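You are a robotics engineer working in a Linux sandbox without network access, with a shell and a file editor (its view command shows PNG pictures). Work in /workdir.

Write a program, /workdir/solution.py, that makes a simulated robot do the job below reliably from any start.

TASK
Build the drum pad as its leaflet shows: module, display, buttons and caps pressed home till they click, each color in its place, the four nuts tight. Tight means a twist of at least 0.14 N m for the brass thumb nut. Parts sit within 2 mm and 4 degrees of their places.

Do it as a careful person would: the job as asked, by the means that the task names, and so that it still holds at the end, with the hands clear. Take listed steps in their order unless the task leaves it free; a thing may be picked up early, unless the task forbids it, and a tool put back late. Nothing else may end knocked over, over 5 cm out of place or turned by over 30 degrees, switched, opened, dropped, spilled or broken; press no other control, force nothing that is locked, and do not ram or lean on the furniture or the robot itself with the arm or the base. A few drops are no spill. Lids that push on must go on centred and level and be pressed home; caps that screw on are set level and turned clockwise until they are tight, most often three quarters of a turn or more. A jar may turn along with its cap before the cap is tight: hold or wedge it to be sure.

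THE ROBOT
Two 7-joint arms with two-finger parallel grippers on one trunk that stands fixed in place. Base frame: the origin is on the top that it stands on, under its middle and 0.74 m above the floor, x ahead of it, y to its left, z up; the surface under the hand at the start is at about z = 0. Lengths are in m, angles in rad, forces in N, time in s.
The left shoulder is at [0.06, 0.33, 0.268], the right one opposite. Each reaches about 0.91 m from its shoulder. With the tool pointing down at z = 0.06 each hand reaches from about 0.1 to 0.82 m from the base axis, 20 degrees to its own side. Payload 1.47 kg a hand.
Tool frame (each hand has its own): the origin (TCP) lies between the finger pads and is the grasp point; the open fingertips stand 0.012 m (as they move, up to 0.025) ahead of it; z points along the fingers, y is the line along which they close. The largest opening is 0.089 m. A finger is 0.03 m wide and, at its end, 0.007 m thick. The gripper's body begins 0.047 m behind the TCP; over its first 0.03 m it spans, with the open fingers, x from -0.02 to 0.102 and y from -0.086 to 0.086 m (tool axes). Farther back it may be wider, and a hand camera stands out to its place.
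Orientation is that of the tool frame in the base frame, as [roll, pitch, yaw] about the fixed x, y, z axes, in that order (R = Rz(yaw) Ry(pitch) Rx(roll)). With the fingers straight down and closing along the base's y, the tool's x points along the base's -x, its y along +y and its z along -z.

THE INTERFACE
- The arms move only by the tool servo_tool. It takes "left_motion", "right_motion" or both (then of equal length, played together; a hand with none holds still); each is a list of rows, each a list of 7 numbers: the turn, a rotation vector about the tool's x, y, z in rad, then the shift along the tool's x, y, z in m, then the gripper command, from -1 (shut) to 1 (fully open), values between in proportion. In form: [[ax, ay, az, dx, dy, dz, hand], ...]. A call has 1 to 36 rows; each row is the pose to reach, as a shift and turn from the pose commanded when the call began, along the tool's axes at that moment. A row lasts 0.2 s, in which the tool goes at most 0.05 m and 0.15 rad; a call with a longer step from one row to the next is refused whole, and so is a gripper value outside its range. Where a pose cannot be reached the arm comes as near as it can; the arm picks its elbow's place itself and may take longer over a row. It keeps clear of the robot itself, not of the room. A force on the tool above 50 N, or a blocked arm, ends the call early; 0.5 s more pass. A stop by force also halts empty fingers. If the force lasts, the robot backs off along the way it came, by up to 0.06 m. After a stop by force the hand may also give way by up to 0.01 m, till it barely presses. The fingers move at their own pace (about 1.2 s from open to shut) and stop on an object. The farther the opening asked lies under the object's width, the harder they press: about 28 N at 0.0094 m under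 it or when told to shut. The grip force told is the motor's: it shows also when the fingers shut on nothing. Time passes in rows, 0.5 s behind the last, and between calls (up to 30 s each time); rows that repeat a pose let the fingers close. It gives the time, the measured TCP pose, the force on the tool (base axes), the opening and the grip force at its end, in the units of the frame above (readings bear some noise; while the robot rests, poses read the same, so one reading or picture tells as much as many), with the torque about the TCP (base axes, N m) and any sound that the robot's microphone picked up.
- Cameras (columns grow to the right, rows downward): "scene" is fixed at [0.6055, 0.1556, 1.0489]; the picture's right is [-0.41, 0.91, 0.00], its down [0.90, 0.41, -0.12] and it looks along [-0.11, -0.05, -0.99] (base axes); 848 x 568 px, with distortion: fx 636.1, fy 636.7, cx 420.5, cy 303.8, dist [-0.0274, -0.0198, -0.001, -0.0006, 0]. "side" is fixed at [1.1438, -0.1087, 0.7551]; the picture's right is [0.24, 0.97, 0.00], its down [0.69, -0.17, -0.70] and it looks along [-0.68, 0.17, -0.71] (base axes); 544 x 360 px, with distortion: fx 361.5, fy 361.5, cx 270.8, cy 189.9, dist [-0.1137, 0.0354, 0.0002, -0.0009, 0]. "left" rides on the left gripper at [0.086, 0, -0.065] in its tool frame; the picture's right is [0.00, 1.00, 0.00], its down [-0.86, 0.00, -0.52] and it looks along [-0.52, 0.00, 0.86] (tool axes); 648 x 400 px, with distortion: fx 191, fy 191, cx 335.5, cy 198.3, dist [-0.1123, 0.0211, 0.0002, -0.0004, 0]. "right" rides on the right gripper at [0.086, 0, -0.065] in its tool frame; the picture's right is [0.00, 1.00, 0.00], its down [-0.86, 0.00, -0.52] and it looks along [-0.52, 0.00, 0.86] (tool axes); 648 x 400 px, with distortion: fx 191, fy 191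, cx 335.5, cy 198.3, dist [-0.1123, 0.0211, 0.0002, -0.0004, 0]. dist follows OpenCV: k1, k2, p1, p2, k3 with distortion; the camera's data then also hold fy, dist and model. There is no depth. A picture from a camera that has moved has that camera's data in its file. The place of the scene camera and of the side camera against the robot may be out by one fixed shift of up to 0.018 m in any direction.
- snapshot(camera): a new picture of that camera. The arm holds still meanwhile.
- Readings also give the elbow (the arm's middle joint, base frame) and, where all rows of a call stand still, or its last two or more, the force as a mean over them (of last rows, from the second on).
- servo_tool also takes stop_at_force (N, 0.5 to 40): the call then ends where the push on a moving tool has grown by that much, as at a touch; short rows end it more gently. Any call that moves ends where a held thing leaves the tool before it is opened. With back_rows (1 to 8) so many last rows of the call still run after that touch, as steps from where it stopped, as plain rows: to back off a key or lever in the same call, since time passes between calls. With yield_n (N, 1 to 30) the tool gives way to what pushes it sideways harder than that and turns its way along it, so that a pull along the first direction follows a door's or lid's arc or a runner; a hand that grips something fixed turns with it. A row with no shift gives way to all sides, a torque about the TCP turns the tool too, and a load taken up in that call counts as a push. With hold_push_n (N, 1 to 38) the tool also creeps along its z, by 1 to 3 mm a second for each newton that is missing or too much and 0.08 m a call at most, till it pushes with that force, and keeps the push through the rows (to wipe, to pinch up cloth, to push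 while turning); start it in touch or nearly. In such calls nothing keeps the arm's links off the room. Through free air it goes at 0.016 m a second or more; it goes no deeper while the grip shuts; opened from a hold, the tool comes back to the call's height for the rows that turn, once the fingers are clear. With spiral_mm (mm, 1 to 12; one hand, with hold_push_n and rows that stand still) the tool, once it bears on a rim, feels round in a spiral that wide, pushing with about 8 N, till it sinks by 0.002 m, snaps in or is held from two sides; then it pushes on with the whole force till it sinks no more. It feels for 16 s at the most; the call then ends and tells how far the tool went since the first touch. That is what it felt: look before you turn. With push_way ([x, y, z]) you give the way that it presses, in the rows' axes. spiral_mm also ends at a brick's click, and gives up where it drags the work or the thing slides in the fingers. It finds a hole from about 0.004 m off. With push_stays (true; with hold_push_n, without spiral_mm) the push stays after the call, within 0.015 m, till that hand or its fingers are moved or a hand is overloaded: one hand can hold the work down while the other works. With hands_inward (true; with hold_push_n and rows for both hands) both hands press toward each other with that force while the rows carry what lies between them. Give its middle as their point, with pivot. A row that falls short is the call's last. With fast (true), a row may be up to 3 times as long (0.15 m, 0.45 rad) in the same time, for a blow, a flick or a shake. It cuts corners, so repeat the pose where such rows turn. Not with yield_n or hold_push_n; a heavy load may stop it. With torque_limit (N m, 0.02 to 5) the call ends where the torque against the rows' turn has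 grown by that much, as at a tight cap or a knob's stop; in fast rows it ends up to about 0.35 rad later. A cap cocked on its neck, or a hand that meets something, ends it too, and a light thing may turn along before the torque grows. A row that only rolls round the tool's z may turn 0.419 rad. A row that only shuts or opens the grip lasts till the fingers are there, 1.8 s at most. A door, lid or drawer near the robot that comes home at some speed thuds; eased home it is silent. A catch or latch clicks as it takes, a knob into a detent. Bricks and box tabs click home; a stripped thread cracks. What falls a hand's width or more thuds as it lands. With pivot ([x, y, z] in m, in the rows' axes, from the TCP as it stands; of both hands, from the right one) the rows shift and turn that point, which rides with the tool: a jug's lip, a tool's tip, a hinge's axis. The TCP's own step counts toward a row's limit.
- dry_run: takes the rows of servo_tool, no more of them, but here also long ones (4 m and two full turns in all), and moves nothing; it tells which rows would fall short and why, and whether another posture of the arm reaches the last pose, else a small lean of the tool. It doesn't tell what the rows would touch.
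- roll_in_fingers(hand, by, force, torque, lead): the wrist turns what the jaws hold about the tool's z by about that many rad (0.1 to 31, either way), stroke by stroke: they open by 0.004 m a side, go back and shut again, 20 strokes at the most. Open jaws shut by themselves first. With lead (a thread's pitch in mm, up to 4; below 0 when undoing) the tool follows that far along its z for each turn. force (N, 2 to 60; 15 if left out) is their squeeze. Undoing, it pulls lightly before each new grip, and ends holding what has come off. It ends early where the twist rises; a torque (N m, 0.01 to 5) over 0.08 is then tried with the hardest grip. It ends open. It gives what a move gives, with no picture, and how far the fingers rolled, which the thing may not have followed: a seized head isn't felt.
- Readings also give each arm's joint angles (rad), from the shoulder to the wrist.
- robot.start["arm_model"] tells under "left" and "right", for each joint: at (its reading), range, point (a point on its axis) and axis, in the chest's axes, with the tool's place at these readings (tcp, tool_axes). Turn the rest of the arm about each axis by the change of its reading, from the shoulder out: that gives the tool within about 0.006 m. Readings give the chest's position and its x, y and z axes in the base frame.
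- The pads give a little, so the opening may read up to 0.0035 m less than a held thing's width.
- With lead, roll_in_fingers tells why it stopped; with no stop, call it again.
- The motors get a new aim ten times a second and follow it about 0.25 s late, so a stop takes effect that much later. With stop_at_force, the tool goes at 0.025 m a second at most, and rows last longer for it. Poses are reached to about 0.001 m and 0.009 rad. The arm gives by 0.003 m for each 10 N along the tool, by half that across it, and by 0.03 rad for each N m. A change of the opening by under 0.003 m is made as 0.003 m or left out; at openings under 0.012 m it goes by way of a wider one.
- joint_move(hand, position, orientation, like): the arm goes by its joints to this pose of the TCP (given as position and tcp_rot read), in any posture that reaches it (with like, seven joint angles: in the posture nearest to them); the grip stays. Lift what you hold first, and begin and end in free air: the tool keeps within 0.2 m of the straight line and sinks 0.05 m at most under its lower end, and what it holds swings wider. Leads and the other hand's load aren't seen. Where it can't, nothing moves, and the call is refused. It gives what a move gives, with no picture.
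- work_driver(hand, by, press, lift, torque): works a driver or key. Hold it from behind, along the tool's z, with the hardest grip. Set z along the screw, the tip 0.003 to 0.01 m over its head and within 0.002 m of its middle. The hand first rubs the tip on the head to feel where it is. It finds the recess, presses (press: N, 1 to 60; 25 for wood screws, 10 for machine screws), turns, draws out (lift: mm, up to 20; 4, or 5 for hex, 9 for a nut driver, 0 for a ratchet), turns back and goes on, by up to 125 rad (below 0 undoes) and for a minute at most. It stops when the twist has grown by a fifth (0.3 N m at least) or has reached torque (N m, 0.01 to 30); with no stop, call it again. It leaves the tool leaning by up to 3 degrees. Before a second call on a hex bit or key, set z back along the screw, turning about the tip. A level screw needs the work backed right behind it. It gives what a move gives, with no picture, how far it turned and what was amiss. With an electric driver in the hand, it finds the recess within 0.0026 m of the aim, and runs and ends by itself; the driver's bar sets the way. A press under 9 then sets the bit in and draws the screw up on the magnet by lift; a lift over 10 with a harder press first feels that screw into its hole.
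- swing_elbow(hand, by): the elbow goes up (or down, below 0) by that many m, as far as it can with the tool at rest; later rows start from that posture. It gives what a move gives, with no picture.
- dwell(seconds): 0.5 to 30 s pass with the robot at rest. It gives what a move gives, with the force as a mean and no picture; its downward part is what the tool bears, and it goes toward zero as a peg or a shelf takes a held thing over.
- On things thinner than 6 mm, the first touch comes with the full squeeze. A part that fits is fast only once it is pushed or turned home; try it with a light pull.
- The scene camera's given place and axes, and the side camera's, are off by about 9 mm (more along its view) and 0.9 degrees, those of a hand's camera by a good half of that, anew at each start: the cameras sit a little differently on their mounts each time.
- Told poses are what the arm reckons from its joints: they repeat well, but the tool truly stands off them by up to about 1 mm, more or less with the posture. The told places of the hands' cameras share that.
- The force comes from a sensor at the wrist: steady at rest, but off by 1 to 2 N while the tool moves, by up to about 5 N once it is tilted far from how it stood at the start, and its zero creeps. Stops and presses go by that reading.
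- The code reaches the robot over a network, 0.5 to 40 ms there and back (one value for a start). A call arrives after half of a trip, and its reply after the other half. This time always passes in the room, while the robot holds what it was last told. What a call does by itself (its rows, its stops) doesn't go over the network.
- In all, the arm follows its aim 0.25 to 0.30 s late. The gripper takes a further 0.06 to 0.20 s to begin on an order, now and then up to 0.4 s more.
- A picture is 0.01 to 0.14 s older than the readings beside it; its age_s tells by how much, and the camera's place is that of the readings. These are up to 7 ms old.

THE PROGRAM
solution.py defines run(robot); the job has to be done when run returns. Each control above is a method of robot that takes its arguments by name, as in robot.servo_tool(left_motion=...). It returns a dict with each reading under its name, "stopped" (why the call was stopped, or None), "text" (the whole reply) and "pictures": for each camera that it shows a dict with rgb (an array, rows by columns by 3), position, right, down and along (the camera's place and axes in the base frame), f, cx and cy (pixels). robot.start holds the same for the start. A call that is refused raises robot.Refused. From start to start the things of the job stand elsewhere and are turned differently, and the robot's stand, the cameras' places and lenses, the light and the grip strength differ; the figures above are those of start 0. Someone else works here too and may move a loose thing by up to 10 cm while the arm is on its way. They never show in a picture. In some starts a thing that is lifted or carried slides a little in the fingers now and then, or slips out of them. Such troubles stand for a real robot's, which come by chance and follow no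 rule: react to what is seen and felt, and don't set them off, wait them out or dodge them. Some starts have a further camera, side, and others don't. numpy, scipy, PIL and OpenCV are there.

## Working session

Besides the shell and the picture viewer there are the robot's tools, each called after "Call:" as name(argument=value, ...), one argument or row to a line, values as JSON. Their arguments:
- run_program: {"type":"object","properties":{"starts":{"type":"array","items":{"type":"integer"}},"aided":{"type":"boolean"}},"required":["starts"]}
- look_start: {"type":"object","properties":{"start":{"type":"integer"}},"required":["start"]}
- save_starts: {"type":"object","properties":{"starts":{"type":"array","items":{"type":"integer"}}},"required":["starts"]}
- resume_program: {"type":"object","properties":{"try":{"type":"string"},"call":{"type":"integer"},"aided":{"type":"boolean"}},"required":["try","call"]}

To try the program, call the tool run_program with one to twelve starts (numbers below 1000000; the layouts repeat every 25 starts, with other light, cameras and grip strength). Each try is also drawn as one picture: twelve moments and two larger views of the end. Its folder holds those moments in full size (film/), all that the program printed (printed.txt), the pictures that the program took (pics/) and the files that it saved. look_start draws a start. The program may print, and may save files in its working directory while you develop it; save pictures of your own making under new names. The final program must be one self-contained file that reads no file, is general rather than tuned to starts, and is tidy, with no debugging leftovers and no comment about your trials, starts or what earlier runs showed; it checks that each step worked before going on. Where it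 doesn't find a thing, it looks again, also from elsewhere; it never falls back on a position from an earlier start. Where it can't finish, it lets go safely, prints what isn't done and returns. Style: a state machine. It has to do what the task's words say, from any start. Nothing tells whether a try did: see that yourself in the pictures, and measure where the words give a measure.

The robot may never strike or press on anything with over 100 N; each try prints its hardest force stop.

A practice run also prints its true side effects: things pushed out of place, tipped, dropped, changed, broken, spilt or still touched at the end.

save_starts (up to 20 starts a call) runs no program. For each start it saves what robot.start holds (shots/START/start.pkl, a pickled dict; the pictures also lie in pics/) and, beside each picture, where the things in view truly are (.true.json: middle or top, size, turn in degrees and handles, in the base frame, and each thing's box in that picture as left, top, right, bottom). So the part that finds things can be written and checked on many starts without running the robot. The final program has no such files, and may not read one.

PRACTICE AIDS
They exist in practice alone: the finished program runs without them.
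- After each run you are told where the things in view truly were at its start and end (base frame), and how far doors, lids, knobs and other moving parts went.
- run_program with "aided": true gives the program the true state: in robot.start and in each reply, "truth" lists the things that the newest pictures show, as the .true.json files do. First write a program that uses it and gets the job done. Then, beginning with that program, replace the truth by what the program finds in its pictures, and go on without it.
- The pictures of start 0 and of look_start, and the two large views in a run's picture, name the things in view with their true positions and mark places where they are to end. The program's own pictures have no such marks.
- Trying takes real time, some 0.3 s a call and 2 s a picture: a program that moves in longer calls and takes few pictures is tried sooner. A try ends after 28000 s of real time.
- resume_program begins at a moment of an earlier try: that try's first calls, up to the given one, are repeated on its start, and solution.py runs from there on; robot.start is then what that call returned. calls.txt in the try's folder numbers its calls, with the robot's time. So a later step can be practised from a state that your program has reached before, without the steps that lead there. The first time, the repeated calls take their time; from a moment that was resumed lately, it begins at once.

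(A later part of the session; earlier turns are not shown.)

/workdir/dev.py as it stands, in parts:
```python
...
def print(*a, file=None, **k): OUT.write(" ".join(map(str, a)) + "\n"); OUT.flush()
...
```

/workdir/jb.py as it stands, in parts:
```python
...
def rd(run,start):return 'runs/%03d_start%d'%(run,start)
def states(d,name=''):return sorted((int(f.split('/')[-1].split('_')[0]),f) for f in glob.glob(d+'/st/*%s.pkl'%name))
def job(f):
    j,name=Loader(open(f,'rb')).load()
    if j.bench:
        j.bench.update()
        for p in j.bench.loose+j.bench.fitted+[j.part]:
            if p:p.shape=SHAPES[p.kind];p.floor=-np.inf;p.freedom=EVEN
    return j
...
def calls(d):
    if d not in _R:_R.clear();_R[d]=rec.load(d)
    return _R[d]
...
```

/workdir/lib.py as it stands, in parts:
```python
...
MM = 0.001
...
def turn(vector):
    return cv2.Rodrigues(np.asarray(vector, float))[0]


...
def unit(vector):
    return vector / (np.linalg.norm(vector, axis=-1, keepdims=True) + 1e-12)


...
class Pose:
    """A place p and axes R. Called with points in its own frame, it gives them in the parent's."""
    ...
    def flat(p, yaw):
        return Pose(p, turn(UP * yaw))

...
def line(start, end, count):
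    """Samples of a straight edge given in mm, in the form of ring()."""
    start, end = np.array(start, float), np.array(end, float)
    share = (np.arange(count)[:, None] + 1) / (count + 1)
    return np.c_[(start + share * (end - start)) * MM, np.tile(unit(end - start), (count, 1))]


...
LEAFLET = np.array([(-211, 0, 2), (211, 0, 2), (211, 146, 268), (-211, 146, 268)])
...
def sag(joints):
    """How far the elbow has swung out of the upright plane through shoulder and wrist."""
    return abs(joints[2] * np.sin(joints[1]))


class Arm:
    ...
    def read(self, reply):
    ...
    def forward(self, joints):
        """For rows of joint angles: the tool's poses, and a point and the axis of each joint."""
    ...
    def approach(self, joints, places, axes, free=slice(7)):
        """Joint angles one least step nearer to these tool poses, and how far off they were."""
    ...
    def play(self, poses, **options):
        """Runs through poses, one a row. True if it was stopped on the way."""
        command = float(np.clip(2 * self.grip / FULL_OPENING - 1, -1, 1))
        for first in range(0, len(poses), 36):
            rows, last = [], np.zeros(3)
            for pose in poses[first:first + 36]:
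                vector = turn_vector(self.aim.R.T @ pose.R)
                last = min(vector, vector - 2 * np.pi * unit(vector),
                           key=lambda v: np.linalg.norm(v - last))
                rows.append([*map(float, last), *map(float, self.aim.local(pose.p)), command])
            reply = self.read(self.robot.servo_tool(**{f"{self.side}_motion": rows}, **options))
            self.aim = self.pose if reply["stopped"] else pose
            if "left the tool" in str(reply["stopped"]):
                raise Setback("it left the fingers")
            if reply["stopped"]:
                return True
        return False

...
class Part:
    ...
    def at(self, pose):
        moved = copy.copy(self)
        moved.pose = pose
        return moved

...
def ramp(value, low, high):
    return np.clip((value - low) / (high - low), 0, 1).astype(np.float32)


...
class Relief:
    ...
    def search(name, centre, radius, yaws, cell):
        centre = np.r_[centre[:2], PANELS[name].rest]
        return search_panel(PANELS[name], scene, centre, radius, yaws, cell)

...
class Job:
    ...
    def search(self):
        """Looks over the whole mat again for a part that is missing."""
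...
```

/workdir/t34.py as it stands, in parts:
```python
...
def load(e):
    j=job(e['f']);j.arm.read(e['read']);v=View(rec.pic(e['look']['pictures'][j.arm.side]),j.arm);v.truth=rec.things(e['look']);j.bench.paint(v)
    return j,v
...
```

```bash
cd /workdir && cat > t49.py <<'E'
from jb import *
import sys
for d in sorted(glob.glob('runs/%03d_start*'%int(sys.argv[1]))):
    r=calls(d)
    j=job(states(d)[2][1])
    edge=j.bench.leaflet(line(LEAFLET[2], LEAFLET[3], 40)[:, :3])
    out=[]
    for a in j.arms:
        ks=[k for k,c in enumerate(r) if not isinstance(c[2],tuple) and 'left_position' in c[2] and (a.side+'_motion' in c[1] or c[1].get('hand')==a.side)]
        joints=np.array([r[k][2][a.side+'_joint angles'] for k in ks])
        _,points,axes=a.forward(joints)
        def to_edge(first, last, shift=0):
            link = points[:, [first]] + np.linspace(0, 1, 14)[:, None] * np.diff(points[:, [first, last]], 1, 1)
            return np.linalg.norm((link + shift)[:, :, None] - edge, axis=3).min((1, 2))
        inward = axes[:, 1:2] * -np.sign(axes[:, 1:2, 1:2] * a.shoulder[1])
        g=np.c_[to_edge(1, 2, 0.065 * inward), to_edge(1, 2)+.012,to_edge(3,5)-0.012 - 0.04 * ramp(abs(joints[:, 4]), 0.2, 1)]*1000
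        i=g.min(1).argmin()
        odd=[ks[n] for n in np.flatnonzero((joints[:,5]<0.3)|(abs(joints[:,4])>1.6))]
        print(d[-2:],a.side[0],'min gap',g[i].round(),'#',ks[i],joints[i],'n<58:',(g.min(1)<58).sum(),'odd',len(odd),odd[:1],odd[-1:], 'maxq5 %.2f minq6 %.2f'%(abs(joints[:,4]).max(),joints[:,5].min()))
E
python3 t49.py 19; python3 t49.py 18
```

```text
60 r min gap [ 65. 104. 154.] # 980 [ 0.29  0.96  0.79  1.54  0.89  0.21 -1.81] n<58: 0 odd 6 [980] [986] maxq5 1.87 minq6 0.21
60 l min gap [ 88. 129. 149.] # 838 [ 0.56  1.08 -0.27  0.94  0.24  1.29 -0.22] n<58: 0 odd 0 [] [] maxq5 0.89 minq6 0.41
61 r min gap [ 60. 120. 136.] # 834 [-0.95  0.78  1.    2.03  0.81  0.47 -2.06] n<58: 0 odd 8 [737] [813] maxq5 1.73 minq6 0.19
61 l min gap [279. 283. 125.] # 411 [ 1.29  0.79 -0.42  1.39  0.35  1.03  2.37] n<58: 0 odd 0 [] [] maxq5 0.70 minq6 0.67
62 r min gap [ 56. 126.  83.] # 981 [-0.51  1.    0.98  1.79  0.58 -0.14 -1.5 ] n<58: 2 odd 9 [972] [986] maxq5 1.90 minq6 -0.14
62 l min gap [386. 454. 248.] # 1073 [ 0.68  0.98  0.29  1.27 -1.38  0.65  1.66] n<58: 0 odd 10 [1013] [1085] maxq5 1.38 minq6 0.18
63 r min gap [ 66.  81. 149.] # 763 [-0.05  1.01  0.61  1.41  0.74  1.1  -2.11] n<58: 0 odd 1 [444] [444] maxq5 1.07 minq6 0.26
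63 l min gap [200. 203. 127.] # 120 [ 1.06  0.81 -0.13  1.33  0.11  1.    0.92] n<58: 0 odd 0 [] [] maxq5 0.75 minq6 0.60
64 r min gap [ 55. 124. 251.] # 446 [-0.96  0.67  0.81  1.76 -0.35  0.86 -1.15] n<58: 6 odd 15 [357] [558] maxq5 2.27 minq6 0.54
64 l min gap [109. 136.  72.] # 954 [ 0.89  1.13 -0.17  1.15 -0.73  1.72  2.41] n<58: 0 odd 5 [541] [545] maxq5 2.20 minq6 0.46
65 r min gap [ 47. 120. 231.] # 383 [-0.77  0.8   1.06  2.09  0.02  0.21 -1.18] n<58: 11 odd 17 [359] [464] maxq5 1.75 minq6 0.21
65 l min gap [ 95. 158. 148.] # 785 [ 0.53  1.2  -0.18  1.01 -0.57  1.9   2.48] n<58: 0 odd 0 [] [] maxq5 0.99 minq6 0.52
66 r min gap [105.  89.  48.] # 752 [ 1.24  1.02 -0.42  1.42 -1.89  0.49  2.58] n<58: 4 odd 7 [747] [753] maxq5 1.89 minq6 -0.14
66 l min gap [ 82. 113. 145.] # 710 [ 0.45  1.08 -0.21  0.92 -0.29  1.55  2.29] n<58: 0 odd 0 [] [] maxq5 0.85 minq6 0.44
67 r min gap [ 44. 119. 226.] # 1219 [-1.35 -0.88  0.52  2.24  0.4   1.71 -0.51] n<58: 40 odd 38 [549] [1267] maxq5 1.79 minq6 -0.67
67 l min gap [ 74. 135. 129.] # 1093 [ 0.68  1.27 -0.23  0.89 -0.53  1.93  2.44] n<58: 0 odd 0 [] [] maxq5 0.98 minq6 0.52
68 r min gap [ 71. 142. 245.] # 684 [-0.7   0.82  0.84  1.77 -0.02  0.41 -1.06] n<58: 0 odd 0 [] [] maxq5 1.52 minq6 0.41
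68 l min gap [ 75. 130. 125.] # 1055 [ 0.7   1.23 -0.28  0.94 -0.5   1.92  2.42] n<58: 0 odd 0 [] [] maxq5 1.02 minq6 0.31
69 r min gap [ 79. 141. 186.] # 863 [-0.43  0.9   0.2   1.64  1.12  1.26 -2.48] n<58: 0 odd 0 [] [] maxq5 1.13 minq6 0.51
69 l min gap [ 85. 132. 107.] # 734 [ 0.62  1.18 -0.29  1.08 -0.65  1.7   2.35] n<58: 0 odd 0 [] [] maxq5 0.94 minq6 0.51
50 r min gap [ 63.  80. 145.] # 1422 [ 0.45  1.07  0.64  1.35  0.57  1.37 -2.17] n<58: 0 odd 6 [988] [1346] maxq5 1.70 minq6 0.28
50 l min gap [201. 249. 181.] # 1541 [ 1.15  1.23 -0.46  0.98 -0.6   1.09  1.93] n<58: 0 odd 9 [1526] [1535] maxq5 0.95 minq6 0.18
51 r min gap [ 72. 127. 173.] # 665 [-0.39  0.89  0.35  1.68  1.03  1.2  -2.44] n<58: 0 odd 0 [] [] maxq5 1.04 minq6 0.64
51 l min gap [117. 157. 111.] # 795 [ 0.67  1.05 -0.29  1.35 -0.82  1.45  2.37] n<58: 0 odd 0 [] [] maxq5 0.89 minq6 0.52
52 r min gap [ 64. 135. 157.] # 181 [-0.42  0.61  0.96  1.94 -0.64  0.92 -2.54] n<58: 0 odd 8 [6] [1027] maxq5 1.83 minq6 0.04
52 l min gap [420. 469. 253.] # 132 [ 0.94  0.5   0.02  1.86 -0.01  0.78  1.68] n<58: 0 odd 0 [] [] maxq5 0.86 minq6 0.39
53 r min gap [ 72. 133. 179.] # 698 [-0.49  0.92  0.43  1.71  0.98  1.14 -2.45] n<58: 0 odd 0 [] [] maxq5 1.06 minq6 0.34
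53 l min gap [108. 145. 114.] # 506 [ 0.81  1.06 -0.39  1.35 -0.74  1.41  2.31] n<58: 0 odd 0 [] [] maxq5 0.84 minq6 0.62
54 r min gap [ 63. 134. 150.] # 905 [-1.22  1.1   1.26  2.15  0.64 -0.6  -1.57] n<58: 0 odd 4 [905] [915] maxq5 1.48 minq6 -0.60
54 l min gap [145. 176.  97.] # 613 [ 0.89  1.09 -0.41  1.29 -0.73  1.42  2.28] n<58: 0 odd 0 [] [] maxq5 0.75 minq6 0.39
55 r min gap [ 67.  88. 102.] # 804 [ 0.51  1.13  0.31  1.23  1.2   1.02 -2.23] n<58: 0 odd 0 [] [] maxq5 1.49 minq6 0.51
55 l min gap [100.  93.  73.] # 841 [ 0.85  1.16 -0.41  1.19 -0.55  1.64  2.34] n<58: 0 odd 0 [] [] maxq5 0.82 minq6 0.35
56 r min gap [ 62. 105. 151.] # 674 [ 0.16  1.    0.59  1.43  1.28  0.6  -2.23] n<58: 0 odd 17 [412] [813] maxq5 1.83 minq6 0.20
56 l min gap [160. 145.  83.] # 469 [ 1.06  0.92 -0.44  1.66 -0.73  1.33  2.42] n<58: 0 odd 0 [] [] maxq5 0.76 minq6 0.60
57 r min gap [ 70. 105. 121.] # 691 [ 0.3   1.07  0.36  1.36  1.5   0.74 -2.36] n<58: 0 odd 1 [454] [454] maxq5 1.50 minq6 0.28
57 l min gap [102. 143. 137.] # 929 [ 0.44  1.02  0.35  1.09 -0.33  1.09  0.26] n<58: 0 odd 0 [] [] maxq5 0.79 minq6 0.54
58 r min gap [ 59. 128. 195.] # 411 [-0.5   0.73  0.57  2.07  1.67  0.76 -2.77] n<58: 0 odd 5 [408] [412] maxq5 1.67 minq6 0.62
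58 l min gap [113. 160. 151.] # 339 [ 0.57  0.97  0.38  1.2  -0.36  1.04 -0.58] n<58: 0 odd 0 [] [] maxq5 0.86 minq6 0.46
59 r min gap [61. 76. 86.] # 175 [-2.48 -1.2   2.34  0.75  0.75  1.4  -0.38] n<58: 0 odd 0 [] [] maxq5 1.30 minq6 0.34
59 l min gap [336. 400. 251.] # 105 [ 0.65  0.34  0.23  2.11 -0.13  0.7  -1.47] n<58: 0 odd 0 [] [] maxq5 0.88 minq6 0.43
```

```bash
cd /workdir && cat > t50.py <<'E'
from jb import *
d=rd(19,67);r=calls(d)
j=job(dict(states(d))[1213]);a=j.arms[0]
edge=j.bench.leaflet(line(LEAFLET[2], LEAFLET[3], 40)[:, :3])
def gaps(q):
    joints=np.array([q]);_,points,axes=a.forward(joints)
    def to_edge(first, last, shift=0):
        link = points[:, [first]] + np.linspace(0, 1, 14)[:, None] * np.diff(points[:, [first, last]], 1, 1)
        D=np.linalg.norm((link + shift)[:, :, None] - edge, axis=3)
        return D.min((1, 2))[0]*1000,D.min(2).argmin()
    inward = axes[:, 1:2] * -np.sign(axes[:, 1:2, 1:2] * a.shoulder[1])
    return np.r_[to_edge(1, 2, 0.065 * inward), to_edge(1, 2),to_edge(3,5)].round()
for k0,k in ((1214,1216),(1222,1224)):
  a.read(r[k0][2]);q=a.joints[None];p0=a.pose
  for row in r[k][1]['right_motion']:
    P=p0*Pose(row[3:6],turn(np.array(row[:3])))
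    for _ in range(2):q,_=a.approach(q,P.p,P.R)
    print(q[0],'%.2f'%sag(q[0]),gaps(q[0]))
  print('real',r[k][2]['right_joint angles'])
print(a.pivots,a.hinges,a.zero,a.limits)
E
python3 t50.py
```

```text
[ 0.29  0.71 -0.04  1.53 -0.84  1.18  2.14] 0.02 [ 90.   3.  84.   3. 225.   0.]
[ 0.29  0.71 -0.04  1.53 -0.84  1.18  2.14] 0.02 [ 90.   3.  84.   3. 225.   0.]
[ 0.14  0.54  0.05  1.75 -0.76  0.93  1.95] 0.02 [ 92.   2.  96.   2. 243.   1.]
[-0.02  0.41  0.16  1.93 -0.57  0.77  1.64] 0.06 [ 88.   2. 102.   2. 249.   3.]
[-0.2   0.31  0.28  2.07 -0.32  0.72  1.22] 0.08 [ 80.   1. 106.   1. 248.   4.]
[-0.37  0.23  0.36  2.17 -0.13  0.76  0.78] 0.08 [ 73.   1. 108.   1. 247.   5.]
[-0.47  0.21  0.35  2.21 -0.15  0.68  0.42] 0.07 [ 67.   1. 109.   1. 249.   5.]
[-0.54  0.25  0.33  2.23 -0.21  0.43  0.18] 0.08 [ 63.   1. 108.   1. 250.   5.]
[-0.65  0.35  0.38  2.23 -0.2   0.12 -0.04] 0.13 [ 56.   1. 108.   1. 252.   5.]
[-0.86  0.53  0.57  2.21 -0.21 -0.18 -0.28] 0.29 [ 48.   1. 109.   1. 258.   5.]
[-1.07  0.79  0.75  2.18 -0.39 -0.42 -0.44] 0.54 [ 44.   0. 109.   0. 271.   5.]
real [-0.925, 0.618, 0.623, 2.196, -0.291, -0.267, -0.312]
[-0.08  0.77  0.49  1.51 -1.14  1.38  2.25] 0.34 [ 66.   3.  88.   3. 231.   0.]
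[-0.08  0.77  0.49  1.51 -1.14  1.38  2.25] 0.34 [ 66.   3.  88.   3. 231.   0.]
[-0.3   0.63  0.6   1.73 -1.05  1.12  2.08] 0.35 [ 64.   2.  99.   2. 251.   1.]
[-0.52  0.52  0.72  1.9  -0.87  0.92  1.81] 0.36 [ 59.   1. 105.   1. 259.   3.]
[-0.75  0.45  0.88  2.05 -0.64  0.82  1.44] 0.38 [ 51.   1. 108.   1. 259.   4.]
[-1.    0.4   1.03  2.15 -0.48  0.83  1.02] 0.40 [ 45.   0. 109.   0. 259.   5.]
[-1.16  0.39  1.06  2.19 -0.54  0.76  0.69] 0.41 [ 44.   0. 109.   0. 264.   6.]
[-1.2   0.44  0.99  2.19 -0.72  0.55  0.54] 0.43 [ 45.   0. 109.   0. 270.   5.]
[-1.15  0.53  0.85  2.15 -0.96  0.27  0.52] 0.43 [ 44.   0. 109.   0. 278.   5.]
[-0.93  0.58  0.52  2.05 -1.27 -0.13  0.68] 0.28 [ 47.   0. 109.   0. 283.   3.]
[-0.53  0.61  0.01  2.07 -0.98 -0.56  0.43] 0.01 [ 57.   2. 104.   2. 266.   3.]
[-0.53  0.68  0.04  2.03 -0.97 -0.64  0.42] 0.02 [ 54.   2. 103.   2. 265.   2.]
[-0.51  0.73  0.02  2.02 -0.92 -0.67  0.37] 0.02 [ 52.   2. 101.   2. 262.   2.]
[-0.51  0.73  0.02  2.02 -0.92 -0.67  0.37] 0.02 [ 52.   2. 101.   2. 262.   2.]
real [-0.517, 0.73, 0.033, 2.025, -0.922, -0.668, 0.36]
[[ 0.06 -0.33  0.27]
 [ 0.06 -0.33  0.27]
 [ 0.05 -0.43  0.54]
 [ 0.09 -0.4   0.56]
 [ 0.38 -0.2   0.52]
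 [ 0.38 -0.2   0.52]
 [ 0.44 -0.15  0.42]] [[ 0.    0.    1.  ]
 [-0.99  0.12  0.  ]
 [-0.04 -0.32  0.95]
 [-0.54  0.81  0.25]
 [ 0.74  0.59 -0.31]
 [-0.62  0.78 -0.  ]
 [-0.   -0.   -1.  ]] [ 1.45 -0.33 -0.89  2.11 -0.27  1.25 -2.47] [[-3.05  3.05]
 [-2.02  2.06]
 [-3.05  3.05]
 [-0.05  3.16]
 [-3.05  3.05]
 [-1.66  3.11]
 [-3.05  3.05]]
```

```bash
cd /workdir && grep -l "upper arm\|forearm\|elbow le" runs/*/out.txt | head -30; grep -h "upper arm\|forearm\|arm le" runs/01[5-9]*/out.txt | cut -c1-220 | head -20; du -sh runs; df -h . | tail -1
```

```text
runs/010_start1/out.txt
runs/013_start0/out.txt
runs/014_start25/out.txt
runs/014_start27/out.txt
runs/014_start29/out.txt
runs/014_start30/out.txt
runs/014_start31/out.txt
runs/014_start34/out.txt
runs/014_start35/out.txt
runs/014_start36/out.txt
runs/014_start37/out.txt
runs/014_start38/out.txt
runs/014_start47/out.txt
runs/014_start48/out.txt
runs/015_start27/out.txt
runs/016_start27/out.txt
runs/017_start31/out.txt
runs/017_start35/out.txt
runs/017_start36/out.txt
runs/017_start37/out.txt
runs/017_start38/out.txt
runs/018_start50/out.txt
runs/018_start54/out.txt
runs/018_start55/out.txt
runs/018_start56/out.txt
runs/018_start58/out.txt
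runs/018_start59/out.txt
runs/019_start61/out.txt
runs/019_start62/out.txt
runs/019_start63/out.txt
     #1 2.0 r servo n11 [ 359.8 -326.2  327.5] w88.8 F [-0.2, 0.1, -0.1] Tz 0.0  {'right hand out of reach, approached as far as the arm can': "row 6 (row 6: the arm would meet the robot's body; short by 0.011 m an", 'th
     #14 19.8 r servo n5 [ 415.6 -179.   134.2] w88.8 F [0.0, 0.2, 0.0] Tz 0.0  {'the right upper arm le': ''}
     #226 345.6 r servo n15 [525.2  86.3  97.8] w28.4 F [-1.5, -1.2, 1.1] Tz 0.28  {'the right forearm lean': ''}
     #227 346.7 r servo n2 [525.2  86.2  97.8] w28.4 F [-1.5, -1.2, 1.0] Tz 0.27  {'the right forearm lean': ''}
     #228 347.7 r servo n1 [525.1  81.1  94. ] w28.4 F [-1.3, -1.1, 1.1] Tz 0.25  {'the right forearm lean': ''}
     #229 349.2 r swing n0 [525.6  77.   88. ] w28.4 F [-1.5, -1.2, 1.0] Tz 0.28 {'hand': 'right', 'by': 0.3} {'the right forearm lean': ''}
     #201 295.5 r servo n15 [535.7 236.6 124.3] w28.8 F [0.4, -0.5, 0.0] Tz 0.06  {'stopped': 'stopped in row 14: the arm was blocked (forearm on something outside); the commanded po', 'the right forearm lean': ''}
     #260 398.2 l servo n11 [ 575.1 -283.   106.1] w28.3 F [0.1, 0.4, 0.5] Tz -0.05  {'the left forearm leant': ''}
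     #261 399.3 l servo n2 [ 575.  -283.2  106.1] w28.3 F [0.1, 0.3, 0.5] Tz -0.04  {'the left forearm leant': ''}
     #262 400.4 l servo n1 [ 574.4 -283.9  110.3] w28.3 F [0.2, 0.2, 0.4] Tz -0.03  {'stopped': 'stopped in row 1: the arm was blocked (forearm on something outside); the commanded pose', 'the left forearm leant': ''}
     #263 401.5 l servo n2 [ 574.3 -284.2  110.6] w28.3 F [0.3, 0.4, 0.2] Tz -0.05  {'the left forearm leant': ''}
     #264 402.4 l servo n1 [ 575.1 -282.   115.4] w28.3 F [-0.1, 0.0, 0.5] Tz 0.0  {'the left forearm leant': ''}
     #265 407.0 l servo n15 [464.3 184.1  91.2] w28.3 F [-0.6, -0.4, -0.4] Tz 0.05  {'the left forearm leant': ''}
     #84 127.1 r servo n11 [ 631.5 -211.4   86.5] w18.8 F [-1.1, -0.2, -0.9] Tz -0.15  {'the right upper arm le': ''}
     #85 128.9 r swing n0 [ 631.5 -211.5   87.2] w18.8 F [-1.8, 0.0, -0.8] Tz -0.27 {'hand': 'right', 'by': 0.3} {'the right upper arm le': ''}
     #80 118.8 r servo n13 [ 750.9 -136.4   79.3] w56.1 F [-0.6, 0.3, 0.9] Tz -0.07  {'the right upper arm le': ''}
     #281 481.5 r servo n10 [ 616.7 -340.3   63.4] w56.1 F [-0.2, 0.1, 1.3] Tz -0.02  {'the right forearm lean': ''}
     #96 139.8 r servo n17 [527.6 -12.4  99.4] w28.8 F [0.4, 0.2, -0.1] Tz -0.07  {'the right forearm lean': ''}
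     #97 141.3 r servo n2 [528.  -13.3  99.6] w28.8 F [0.4, 0.5, -0.1] Tz -0.09  {'the right forearm lean': ''}
     #98 142.6 r servo n1 [528.  -10.6 102.3] w28.8 F [0.3, 0.1, -0.2] Tz -0.06  {'stopped': 'stopped in row 1: the arm was blocked (forearm on something outside); the commanded pos', 'the right forearm lean': ''}
4.1G	runs
/dev/vda        252G  6.6G   75G   9% /
```

```bash
cd /workdir && grep -c "arm le" runs/01[89]*/out.txt | grep -v ':0'; for f in runs/01[89]*/out.txt; do grep -H "arm le\|something outside" $f | sed 's/  */ /g' | cut -c1-170 | head -4; done
```

```text
runs/018_start50/out.txt:2
runs/018_start54/out.txt:1
runs/018_start55/out.txt:4
runs/018_start56/out.txt:6
runs/018_start58/out.txt:4
runs/018_start59/out.txt:10
runs/019_start61/out.txt:4
runs/019_start62/out.txt:1
runs/019_start63/out.txt:4
runs/019_start65/out.txt:1
runs/019_start66/out.txt:3
runs/019_start67/out.txt:21
runs/018_start50/out.txt: #1422 1724.0 r servo n6 [259.5 225. 93.2] w28.4 F [0.3, -0.3, 0.4] Tz 0.05 {'the right upper arm le': ''}
runs/018_start50/out.txt: #1423 1725.1 r swing n0 [259.4 225.4 93.9] w28.4 F [0.1, -0.1, 0.3] Tz 0.06 {'hand': 'right', 'by': 0.3} {'the right upper arm le': ''}
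runs/018_start54/out.txt: #905 1306.4 r servo n6 [ 679.7 -452.1 99.1] w55.9 F [0.9, -0.3, -0.5] Tz 0.03 {'the right upper arm le': ''}
runs/018_start55/out.txt: #913 1233.2 r servo n7 [609.7 173.8 120. ] w28.3 F [-0.2, -0.5, -0.2] Tz -0.04 {'the right upper arm le': ''}
runs/018_start55/out.txt: #914 1234.7 r swing n0 [609.4 173. 119. ] w28.3 F [-0.1, -0.3, -0.1] Tz -0.03 {'hand': 'right', 'by': 0.3} {'the right upper arm le': ''}
runs/018_start55/out.txt: #915 1235.7 r servo n2 [609.6 174. 110.7] w28.3 F [0.2, -0.5, -0.6] Tz -0.03 {'the right upper arm le': ''}
runs/018_start55/out.txt: #916 1236.9 r swing n0 [609.3 172.8 110. ] w28.3 F [-0.4, 0.0, -0.2] Tz -0.1 {'hand': 'right', 'by': 0.3} {'the right upper arm le': ''}
runs/018_start56/out.txt: #414 640.4 r servo n2 [484.9 264.4 112.6] w28.4 F [0.3, 0.9, 0.4] Tz 0.02 {'the right upper arm le': ''}
runs/018_start56/out.txt: #415 641.5 r swing n0 [485.7 263.7 109.9] w28.4 F [0.2, 1.2, 0.0] Tz 0.03 {'hand': 'right', 'by': 0.3} {'the right upper arm le': ''}
runs/018_start56/out.txt: #619 913.7 r servo n2 [561. 204.9 109.7] w28.4 F [-0.5, 0.7, -0.2] Tz -0.1 {'the right upper arm le': ''}
runs/018_start56/out.txt: #620 914.9 r swing n0 [561.5 204.2 107.9] w28.4 F [0.0, 1.0, -0.1] Tz -0.03 {'hand': 'right', 'by': 0.3} {'the right upper arm le': ''}
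runs/018_start58/out.txt: #409 664.0 r servo n9 [ 603.5 -145.4 50.7] w28.5 F [-0.2, 0.2, -0.4] Tz -0.03 {'stop_at_force': 4} {'the right upper arm le': ''}
runs/018_start58/out.txt: #410 665.3 r servo n4 [ 603. -145. 45.] w28.5 F [-1.0, -0.3, 1.1] Tz -0.05 {'stop_at_force': 4} {'the right upper arm le': ''}
runs/018_start58/out.txt: #411 666.3 r servo n1 [ 603.2 -145. 43.9] w37.1 F [-0.1, 0.2, 0.0] Tz -0.03 {'the right upper arm le': ''}
runs/018_start58/out.txt: #412 667.3 r servo n2 [ 602.5 -145.4 93.5] w37.1 F [-0.4, 0.0, 0.0] Tz -0.05 {'the right upper arm le': ''}
runs/018_start59/out.txt: #175 238.9 r servo n11 [719.7 -71.7 87.1] w56.0 F [-0.2, -0.4, -0.3] Tz -0.01 {'the right upper arm le': ''}
runs/018_start59/out.txt: #825 1210.3 r servo n3 [369.5 248.2 110.4] w28.8 F [-0.8, 0.9, -1.5] Tz -0.01 {'the right upper arm le': ''}
runs/018_start59/out.txt: #826 1211.3 r swing n0 [371.1 246.6 108.1] w28.8 F [-0.8, 0.8, -1.7] Tz -0.02 {'hand': 'right', 'by': 0.3} {'the right upper arm le': ''}
runs/018_start59/out.txt: #829 1216.1 r servo n4 [370.1 247.5 42.5] w28.8 F [-0.8, 0.7, -1.5] Tz -0.01 {'stop_at_force': 4} {'the right upper arm le': ''}
runs/019_start61/out.txt: #736 1063.6 r servo n2 [610.7 174.4 109.6] w28.7 F [-0.1, 0.7, -0.3] Tz -0.02 {'the right upper arm le': ''}
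runs/019_start61/out.txt: #737 1065.0 r swing n0 [610.3 174.6 109.5] w28.7 F [-0.4, 0.2, 0.2] Tz -0.05 {'hand': 'right', 'by': 0.3} {'the right upper arm le': ''}
runs/019_start61/out.txt: #795 1159.7 r servo n15 [ 659.5 -234.9 102.7] w18.8 F [-0.3, 0.1, 0.1] Tz -0.04 {'the right upper arm le': ''}
runs/019_start61/out.txt: #834 1229.7 r servo n17 [ 644.7 -239.9 105.6] w18.8 F [-0.8, -0.2, -0.1] Tz -0.07 {'the right upper arm le': ''}
runs/019_start62/out.txt: #6 13.9 r servo n10 [ 647.7 -308.2 134.5] w88.7 F [0.2, 0.4, 0.2] Tz 0.0 {'the right upper arm le': ''}
runs/019_start63/out.txt: #185 261.9 r servo n9 [ 558.2 -308.8 86.7] w27.7 F [0.0, -0.2, -0.6] Tz 0.0 {'the right upper arm le': ''}
runs/019_start63/out.txt: #492 743.8 r servo n1 [ 674. -179.6 42.1] w28.5 F [0.3, -0.1, -0.1] Tz -0.01 {'the right upper arm le': ''}
runs/019_start63/out.txt: #763 1081.2 r servo n7 [565.2 77.4 95.5] w28.9 F [1.9, -2.1, 1.2] Tz 0.08 {'the right upper arm le': ''}
runs/019_start63/out.txt: #764 1082.4 r swing n0 [566.1 78. 95.3] w28.9 F [1.6, -1.9, 1.4] Tz 0.06 {'hand': 'right', 'by': 0.3} {'the right upper arm le': ''}
runs/019_start65/out.txt: #359 573.4 r servo n18 [ 601.9 -147.5 82.6] w18.5 F [0.1, 0.4, -0.4] Tz -0.02 {'the right upper arm le': ''}
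runs/019_start66/out.txt: #745 1108.6 r servo n11 [579.8 174.6 39. ] w36.4 F [0.2, 0.9, 1.0] Tz -0.03 {'stop_at_force': 6} {'the right upper arm le': ''}
runs/019_start66/out.txt: #746 1110.0 r servo n1 [579.8 174.5 38.8] w28.3 F [0.0, 0.7, 1.2] Tz -0.03 {'the right upper arm le': ''}
runs/019_start66/out.txt: #747 1115.0 r servo n21 [538.6 239.4 114.2] w28.3 F [0.5, 1.1, 0.8] Tz -0.1 {'the right upper arm le': ''}
runs/019_start67/out.txt: #540 775.0 r servo n10 [ 632.6 -357.7 89. ] w55.5 F [0.2, 0.4, 0.1] Tz 0.03 {'the right upper arm le': ''}
runs/019_start67/out.txt: #585 840.8 r servo n13 [557.7 -8.2 85.1] w27.8 F [-0.4, 0.8, 0.1] Tz 0.03 {'the right upper arm le': ''}
runs/019_start67/out.txt: #586 841.9 r servo n1 [557.7 -10. 84.9] w19.6 F [-0.4, -2.5, 1.1] Tz 0.03 {'the right upper arm le': ''}
runs/019_start67/out.txt: #595 859.9 r servo n13 [557.6 -8.6 83.3] w27.8 F [0.0, 0.6, 0.2] Tz 0.02 {'the right upper arm le': ''}
```

```bash
cd /workdir && sed -i "s/'lean|would meet/'arm le|lean|would meet/" sm && cat > t51.py <<'E'
from jb import *
import re,pickle
D=[]
for d in sorted(glob.glob('runs/01[5-9]_start*')):
    try:
        r=calls(d);S=states(d);j=job(S[2][1])
    except Exception as e:print(d,'skip',repr(e)[:60]);continue
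    for a in j.arms:
        a.bias=0*a.bias;last=r[0][2]
        for k,c in enumerate(r):
            o=c[2]
            if isinstance(o,tuple) or 'left_position' not in o:continue
            if k and (a.side+'_motion' in c[1] or c[1].get('hand')==a.side):
                a.read(last);q=a.joints[None];p0=a.pose;Q=[q[0]]
                if c[0]=='servo_tool' and not o['stopped'] and np.abs(np.array(o[a.side+'_joint angles'])-a.joints).max()>0.1:
                    for row in c[1][a.side+'_motion']:
                        P=p0*Pose(row[3:6],turn(np.array(row[:3])))
                        for _ in range(2):q,_=a.approach(q,P.p,P.R)
                        Q.append(q[0])
                qe=np.array(o[a.side+'_joint angles']);err=np.abs(Q[-1]-qe).max() if len(Q)>1 else 0
                Q.append(qe)
                m=re.search(r'the (\w+) ([\w ]+) leant on something, up to (\d+)',o['text'])
                D.append(dict(d=d,k=k,side=a.side,Q=np.array(Q),err=err,hit=(m[2],int(m[3])) if m and m[1]==a.side else None,leaf=(j.bench.leaflet.p,j.bench.leaflet.yaw),shoulder=a.shoulder,senses=a.senses,zero=a.zero,pivots=a.pivots,hinges=a.hinges))
            last=o
pickle.dump(D,open('lean.pkl','wb'))
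for e in D:
    if e['hit'] and e['d']>'runs/018':print(e['d'][5:],e['k'],e['side'][0],e['hit'],e['Q'][0][:4],'->',e['Q'][-1][:4],len(e['Q']))
E
time python3 t51.py; grep -n "LEAFLET" src/*.py | head
```

```text
src/b_kit.py:77:LEAFLET = np.array([(-211, 0, 2), (211, 0, 2), (211, 146, 268), (-211, 146, 268)])
src/b_kit.py:78:LEAFLET_EDGES = np.vstack([line(LEAFLET[k - 1], LEAFLET[k], 20) for k in range(4)])
src/b_kit.py:79:LEAFLET_BLOCKS = [block(0, 146, 422, 292 * (1 - k / 14), 0, 268 * (k + 1) / 14) for k in range(14)]
src/f_bench.py:76:    points = LEAFLET_EDGES[:, :3]
src/f_bench.py:87:    return fit_edges(LEAFLET_EDGES, max(best, key=lambda b: b[0])[1], [scene], LEVEL, (4, 3, 2))[0]
src/f_bench.py:110:            [(self.mat, MAT_BLOCK)] + self.stands + blocks + [(self.leaflet, b) for b in LEAFLET_BLOCKS])
src/g_plan.py:43:        edge = self.bench.leaflet(line(LEAFLET[2], LEAFLET[3], 40)[:, :3])Traceback (most recent call last):
  File "/workdir/t51.py", line 23, in <module>
    D.append(dict(d=d,k=k,side=a.side,Q=np.array(Q),err=err,hit=(m[2],int(m[3])) if m and m[1]==a.side else None,leaf=(j.bench.leaflet.p,j.bench.leaflet.yaw),shoulder=a.shoulder,senses=a.senses,zero=a.zero,pivots=a.pivots,hinges=a.hinges))
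                                                                                                                       ^^^^^^^^^^^^^^^
AttributeError: 'NoneType' object has no attribute 'leaflet'

real	0m0.468s
user	0m0.592s
sys	0m0.057s
```

```bash
cd /workdir && sed -i "s/r=calls(d);S=states(d);j=job(S\[2\]\[1\])/r=calls(d);S=states(d);j=job([s for s in S if 'survey' not in s[1] and s[0]>10][0][1]);j.bench.leaflet/" t51.py && time python3 t51.py; sed -n 70,90p src/f_bench.py
```

```text
runs/015_start1 skip AttributeError("'NoneType' object has no attribute 'leaflet'
runs/015_start27 skip AttributeError("'NoneType' object has no attribute 'leaflet'
runs/015_start30 skip AttributeError("'NoneType' object has no attribute 'leaflet'
runs/017_start30 skip IndexError('list index out of range')
018_start50 1422 r ('upper arm', 13) [0.6  0.9  0.49 1.31] -> [0.45 1.07 0.64 1.35] 8
018_start50 1423 r ('upper arm', 8) [0.45 1.07 0.64 1.35] -> [0.68 0.98 0.26 1.32] 2
018_start54 905 r ('upper arm', 5) [-0.11  0.82 -0.1   1.2 ] -> [-1.22  1.1   1.26  2.15] 8
018_start55 913 r ('upper arm', 13) [0.6  1.1  0.34 0.91] -> [0.07 1.02 0.83 1.4 ] 9
018_start55 914 r ('upper arm', 6) [0.07 1.02 0.83 1.4 ] -> [0.43 0.83 0.3  1.38] 2
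018_start55 915 r ('upper arm', 20) [0.43 0.83 0.3  1.38] -> [0.04 1.04 0.77 1.45] 4
018_start55 916 r ('upper arm', 9) [0.04 1.04 0.77 1.45] -> [0.33 0.9  0.32 1.43] 2
018_start56 414 r ('upper arm', 32) [0.42 0.73 0.48 1.65] -> [0.2  1.01 0.81 1.53] 4
018_start56 415 r ('upper arm', 32) [0.2  1.01 0.81 1.53] -> [0.46 0.88 0.4  1.51] 2
018_start56 619 r ('upper arm', 26) [0.41 0.76 0.38 1.54] -> [0.12 0.98 0.73 1.52] 4
018_start56 620 r ('upper arm', 25) [0.12 0.98 0.73 1.52] -> [0.48 0.85 0.19 1.5 ] 2
018_start56 674 r ('upper arm', 28) [0.32 0.79 0.37 1.49] -> [0.16 1.   0.59 1.43] 7
018_start56 675 r ('upper arm', 27) [0.16 1.   0.59 1.43] -> [0.44 0.92 0.15 1.42] 2
018_start58 409 r ('upper arm', 6) [-0.53  0.59  0.62  2.13] -> [-0.5   0.72  0.58  2.08] 11
018_start58 410 r ('upper arm', 6) [-0.5   0.72  0.58  2.08] -> [-0.5   0.73  0.57  2.07] 2
018_start58 411 r ('upper arm', 6) [-0.5   0.73  0.57  2.07] -> [-0.5   0.73  0.57  2.07] 2
018_start58 412 r ('upper arm', 7) [-0.5   0.73  0.57  2.07] -> [-0.52  0.59  0.61  2.13] 4
018_start59 175 r ('upper arm', 20) [-2.57 -1.    2.79  0.93] -> [-2.48 -1.2   2.34  0.75] 13
018_start59 825 r ('upper arm', 22) [0.55 0.68 0.49 1.58] -> [0.3  1.06 0.69 1.37] 5
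018_start59 826 r ('upper arm', 16) [0.3  1.06 0.69 1.37] -> [0.48 0.97 0.4  1.35] 2
018_start59 829 r ('upper arm', 7) [0.5  1.1  0.4  1.29] -> [0.5  1.11 0.39 1.28] 2
018_start59 830 r ('upper arm', 6) [0.5  1.11 0.39 1.28] -> [0.5  1.11 0.39 1.28] 2
018_start59 831 r ('upper arm', 5) [0.5  1.11 0.39 1.28] -> [0.48 1.01 0.41 1.34] 4
018_start59 877 r ('upper arm', 16) [0.47 0.96 0.47 1.3 ] -> [0.35 1.09 0.63 1.35] 8
018_start59 878 r ('upper arm', 11) [0.35 1.09 0.63 1.35] -> [0.57 1.   0.28 1.32] 2
018_start59 964 r ('upper arm', 8) [0.22 0.99 0.13 1.01] -> [0.22 1.06 0.13 1.03] 2
018_start59 965 r ('upper arm', 7) [0.22 1.06 0.13 1.03] -> [0.22 1.06 0.12 1.03] 2
019_start61 736 r ('upper arm', 11) [0.29 0.82 0.44 1.45] -> [0.09 1.01 0.7  1.45] 4
019_start61 737 r ('upper arm', 10) [0.09 1.01 0.7  1.45] -> [0.54 0.88 0.01 1.43] 2
019_start61 795 r ('upper arm', 6) [ 0.47  0.72 -0.41  1.65] -> [-0.86  0.78  0.9   1.97] 17
019_start61 834 r ('upper arm', 5) [0.09 0.59 0.04 1.82] -> [-0.95  0.78  1.    2.03] 19
019_start62 6 r ('upper arm', 5) [0.07 0.4  0.08 1.88] -> [-0.43  0.56  0.57  1.66] 12
019_start63 185 r ('upper arm', 5) [-0.54  0.35  0.6   2.1 ] -> [-1.02  0.65  1.17  2.06] 11
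019_start63 492 r ('upper arm', 5) [0.09 1.04 0.34 0.99] -> [0.09 1.04 0.34 0.99] 2
019_start63 763 r ('upper arm', 13) [0.14 0.9  0.39 1.33] -> [-0.05  1.01  0.61  1.41] 9
019_start63 764 r ('upper arm', 14) [-0.05  1.01  0.61  1.41] -> [0.23 0.93 0.18 1.37] 2
019_start65 359 r ('upper arm', 7) [0.1  0.89 0.38 1.41] -> [-0.61  0.66  0.7   2.12] 20
019_start66 745 r ('upper arm', 8) [0.62 0.9  0.28 1.21] -> [0.63 0.97 0.26 1.22] 2
019_start66 746 r ('upper arm', 8) [0.63 0.97 0.26 1.22] -> [0.63 0.97 0.26 1.22] 2
019_start66 747 r ('upper arm', 8) [0.63 0.97 0.26 1.22] -> [ 1.63  1.05 -0.9   1.72] 23
019_start67 540 r ('upper arm', 4) [-0.25  0.55  0.23  1.68] -> [-0.54  0.58  0.57  1.77] 12
019_start67 585 r ('upper arm', 5) [0.45 0.57 0.14 1.68] -> [-0.21  0.89  1.05  1.64] 15
019_start67 586 r ('upper arm', 6) [-0.21  0.89  1.05  1.64] -> [-0.22  0.89  1.05  1.64] 2
019_start67 595 r ('upper arm', 9) [0.45 0.57 0.15 1.7 ] -> [-0.21  0.9   1.05  1.63] 15
019_start67 596 r ('upper arm', 7) [-0.21  0.9   1.05  1.63] -> [-0.21  0.9   1.05  1.63] 2
019_start67 597 r ('upper arm', 8) [-0.21  0.9   1.05  1.63] -> [0.45 0.57 0.15 1.69] 15
019_start67 600 r ('upper arm', 5) [0.45 0.57 0.15 1.69] -> [-0.22  0.9   1.05  1.64] 15
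019_start67 601 r ('upper arm', 5) [-0.22  0.9   1.05  1.64] -> [-0.22  0.9   1.05  1.64] 2
019_start67 602 r ('upper arm', 5) [-0.22  0.9   1.05  1.64] -> [0.44 0.57 0.15 1.69] 15
019_start67 605 r ('upper arm', 6) [0.44 0.57 0.15 1.69] -> [-0.21  0.9   1.05  1.64] 15
019_start67 606 r ('upper arm', 6) [-0.21  0.9   1.05  1.64] -> [-0.21  0.9   1.05  1.64] 2
019_start67 607 r ('upper arm', 5) [-0.21  0.9   1.05  1.64] -> [0.45 0.58 0.15 1.69] 15
019_start67 610 r ('upper arm', 6) [0.44 0.58 0.15 1.69] -> [-0.22  0.9   1.05  1.64] 15
019_start67 611 r ('upper arm', 5) [-0.22  0.9   1.05  1.64] -> [-0.22  0.9   1.05  1.64] 2
019_start67 612 r ('upper arm', 9) [-0.22  0.9   1.05  1.64] -> [0.45 0.58 0.15 1.69] 15
019_start67 615 r ('upper arm', 9) [0.44 0.58 0.16 1.7 ] -> [-0.22  0.91  1.06  1.64] 15
019_start67 616 r ('upper arm', 9) [-0.22  0.91  1.06  1.64] -> [-0.22  0.91  1.06  1.64] 2
019_start67 617 r ('upper arm', 10) [-0.22  0.91  1.06  1.64] -> [0.04 0.69 0.66 1.67] 2
019_start67 740 r ('upper arm', 23) [0.49 0.68 0.43 1.66] -> [0.15 1.03 0.89 1.6 ] 4
019_start67 741 r ('upper arm', 24) [0.15 1.03 0.89 1.6 ] -> [0.48 0.84 0.4  1.57] 2
019_start67 1216 r ('upper arm', 18) [ 0.29  0.78 -0.04  1.52] -> [-0.93  0.62  0.62  2.2 ] 2
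                         np.array([0.03] * 5 + [0.1]), (8, 6, 4, 3, 2, 1.5, 1.5))
    scene.told = case * shown.inverse() * scene.told


def search_leaflet(scene, case):
    """The pose of the leaflet's foot. It stands behind the case and is whiter than what's around."""
    points = LEAFLET_EDGES[:, :3]
    inward = unit(points.mean(0) - points) * 9 * MM
    u, v = np.meshgrid(np.arange(-0.25, 0.25, 0.006), np.arange(0.12, 0.3, 0.004))
    feet = case.at_height(0)(np.c_[u.ravel(), v.ravel(), np.zeros(u.size)])
    white, best = scene.rgb.min(2), []
    for angle in np.arange(-30, 31, 1.5) * DEG:
        axes = turn(UP * (case.yaw + angle))
        inner, outer = (scene.project(feet[:, None] + (points + k * inward) @ axes.T) for k in (1, -1))
        seen = scene.sample(inner, scene.clear) & scene.sample(outer, scene.clear)
        scores = (np.clip(scene.sample(inner, white) - scene.sample(outer, white), -40, 50) * seen).sum(1)
        best.append((scores.max(), Pose(feet[scores.argmax()], axes)))
    return fit_edges(LEAFLET_EDGES, max(best, key=lambda b: b[0])[1], [scene], LEVEL, (4, 3, 2))[0]


class Bench:
real	0m37.956s
user	0m36.226s
sys	0m0.789s
```

```bash
cd /workdir && cat > t52.py <<'E'
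from jb import *
import pickle
from scipy.optimize import minimize
D=pickle.load(open('lean.pkl','rb'))
D=[e for e in D if e['side']=='right' and e['err']<0.25 and (not e['hit'] or e['hit'][0]=='upper arm')]
j=job(states(rd(19,67))[5][1]);a=j.arms[0]
E=[];own=[];hit=[];info=[]
for n,e in enumerate(D):
    a.zero,a.pivots,a.hinges,a.shoulder=e['zero'],e['pivots'],e['hinges'],e['shoulder']
    Q=e['Q'];Q=np.vstack([Q,(Q[1:]+Q[:-1])/2]) if len(Q)>2 else Q
    _,P,A=a.forward(Q)
    edge=Pose.flat(*e['leaf'])(np.array([LEAFLET[2],LEAFLET[3]])*MM)
    s=unit(P[:,2]-P[:,1]);w=A[:,1]*-np.sign(A[:,1:2,1]*a.shoulder[1]) if 0 else A[:,1]
    f=np.cross(w,s)
    L=np.einsum('nkj,nij->nki',edge[None]-P[:,1:2],np.stack([s,w,f],1))
    # nearest to the axis
    t=np.linspace(0,1,60)[:,None,None];pts=L[:,0]+(L[:,1]-L[:,0])*t
    dd=np.hypot(np.hypot(pts[...,1],pts[...,2]),np.maximum(0,np.maximum(-pts[...,0],pts[...,0]-0.3))).min(0)
    keep=dd<0.14
    if keep.any():
        E.append(np.c_[L[keep].reshape(-1,6),Q[keep][:,:3]]);own.append(np.full(keep.sum(),len(hit)));hit.append(e['hit'][1] if e['hit'] else 0);info.append((e['d'],e['k']))
    elif e['hit']:print('far hit',e['d'],e['k'])
E=np.vstack(E);own=np.concatenate(own);hit=np.array(hit)
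print(E.shape,len(hit),(hit>0).sum())
pickle.dump((E,own,hit,info),open('lean2.pkl','wb'))
import matplotlib
E
python3 t52.py 2>&1 | tail -4
```

```text
Traceback (most recent call last):
  File "/workdir/t52.py", line 26, in <module>
    import matplotlib
ModuleNotFoundError: No module named 'matplotlib'
```

```bash
cd /workdir && cat > t53.py <<'E'
import pickle,numpy as np,cv2
np.set_printoptions(suppress=True,linewidth=200,precision=3)
from scipy.optimize import minimize
E,own,hit,info=pickle.load(open('lean2.pkl','rb'))
print(E.shape,len(hit),(hit>0).sum())
t=np.linspace(0,1,70)[:,None,None]
P=(E[:,:3]+(E[:,3:6]-E[:,:3])*t).astype(np.float32)   # 70,n,3 (s,w,f)
def seg(P,A,B,ra,rb):
    d=B-A;u=np.clip((P-A)@d/(d@d),0,1)
    return np.linalg.norm(P-A-u[...,None]*d,axis=-1)-(ra+(rb-ra)*u)
def percall(g):
    o=np.full(len(hit),9.);np.minimum.at(o,own,g);return o
def m0(x):
    return percall(seg(P,np.array([x[0],x[1],0]),np.array([x[2],x[3],0]),x[4],x[5]).min(0))
def loss(x,m):
    g=m(x);y=np.where(hit>0,-1,1)
    return (np.logaddexp(0,-y*g/0.002)*np.where(hit>0,4,1)).sum()
def rep(g):
    print('hits gap pct',np.percentile(g[hit>0],[0,10,50,90,97,100])*1000,'nonhit below',[(g[hit==0]<v/1000).sum() for v in (-10,-5,0,5,10,20)])
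for sgn in (1,-1):
    x=np.array([0,.065*sgn,.29,.065*sgn,.06,.06]);print(loss(x,m0));rep(m0(x))
    o=minimize(loss,x,args=(m0,),method='Nelder-Mead',options=dict(maxfev=500,initial_simplex=x+np.r_[np.zeros((1,6)),np.eye(6)*0.02]))
    print(o.fun,o.x);rep(m0(o.x))
E
time python3 t53.py
```

```text
(95136, 9) 11846 64
875.0563102275551
hits gap pct [-17.153  -7.524  -0.168  12.302  18.173  18.907] nonhit below [np.int64(22), np.int64(44), np.int64(95), np.int64(324), np.int64(606), np.int64(1890)]
363.72764438328306 [-0.019  0.042  0.288  0.137  0.044  0.098]
hits gap pct [-10.131  -7.491  -3.193   2.904  13.007  19.22 ] nonhit below [np.int64(4), np.int64(18), np.int64(58), np.int64(188), np.int64(451), np.int64(1328)]
7359.122029200601
hits gap pct [  1.233  11.944  49.53   95.854 110.189 110.474] nonhit below [np.int64(26), np.int64(46), np.int64(80), np.int64(174), np.int64(270), np.int64(592)]
354.2115888319596 [-0.025  0.055  0.14   0.085  0.037  0.074]
hits gap pct [-9.111 -6.668 -3.594  2.496 12.212 18.097] nonhit below [np.int64(3), np.int64(12), np.int64(60), np.int64(189), np.int64(427), np.int64(1295)]
real	2m58.493s
user	2m27.249s
sys	0m30.523s
```

```bash
cd /workdir && cat > t54.py <<'E'
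import pickle,numpy as np,cv2
E,own,hit,info=pickle.load(open('lean2.pkl','rb'))
t=np.linspace(0,1,120)[:,None,None]
P=(E[:,:3]+(E[:,3:6]-E[:,:3])*t).astype(np.float32)
H=hit[own]
last=np.r_[own[1:]!=own[:-1],True]
ims=[]
for s0 in np.arange(-0.04,0.2,0.03):
    im=np.full((400,400,3),255,np.uint8)
    def px(p):return np.c_[200+p[:,1]*1300,200+p[:,2]*1300].astype(int)
    m=(P[...,0]>s0)&(P[...,0]<=s0+0.03)
    for sel,col in ((H>0,(0,0,255)),(H==0,(170,170,170))):
        q=px(P[m&sel[None]]);q=q[((q>=0)&(q<400)).all(1)];im[q[:,1],q[:,0]]=col
    for v in (-0.1,-0.05,0,.05,.1):
        cv2.line(im,(int(200+v*1300),0),(int(200+v*1300),400),(255,200,150));cv2.line(im,(0,int(200+v*1300)),(400,int(200+v*1300)),(255,200,150))
    cv2.putText(im,'s %.2f'%s0,(5,15),0,.5,(0,0,0));ims.append(im)
cv2.imwrite('v/a.png',np.vstack([np.hstack(ims[i:i+4]) for i in (0,4)]))
E
python3 t54.py
```

```text
(no output)
```

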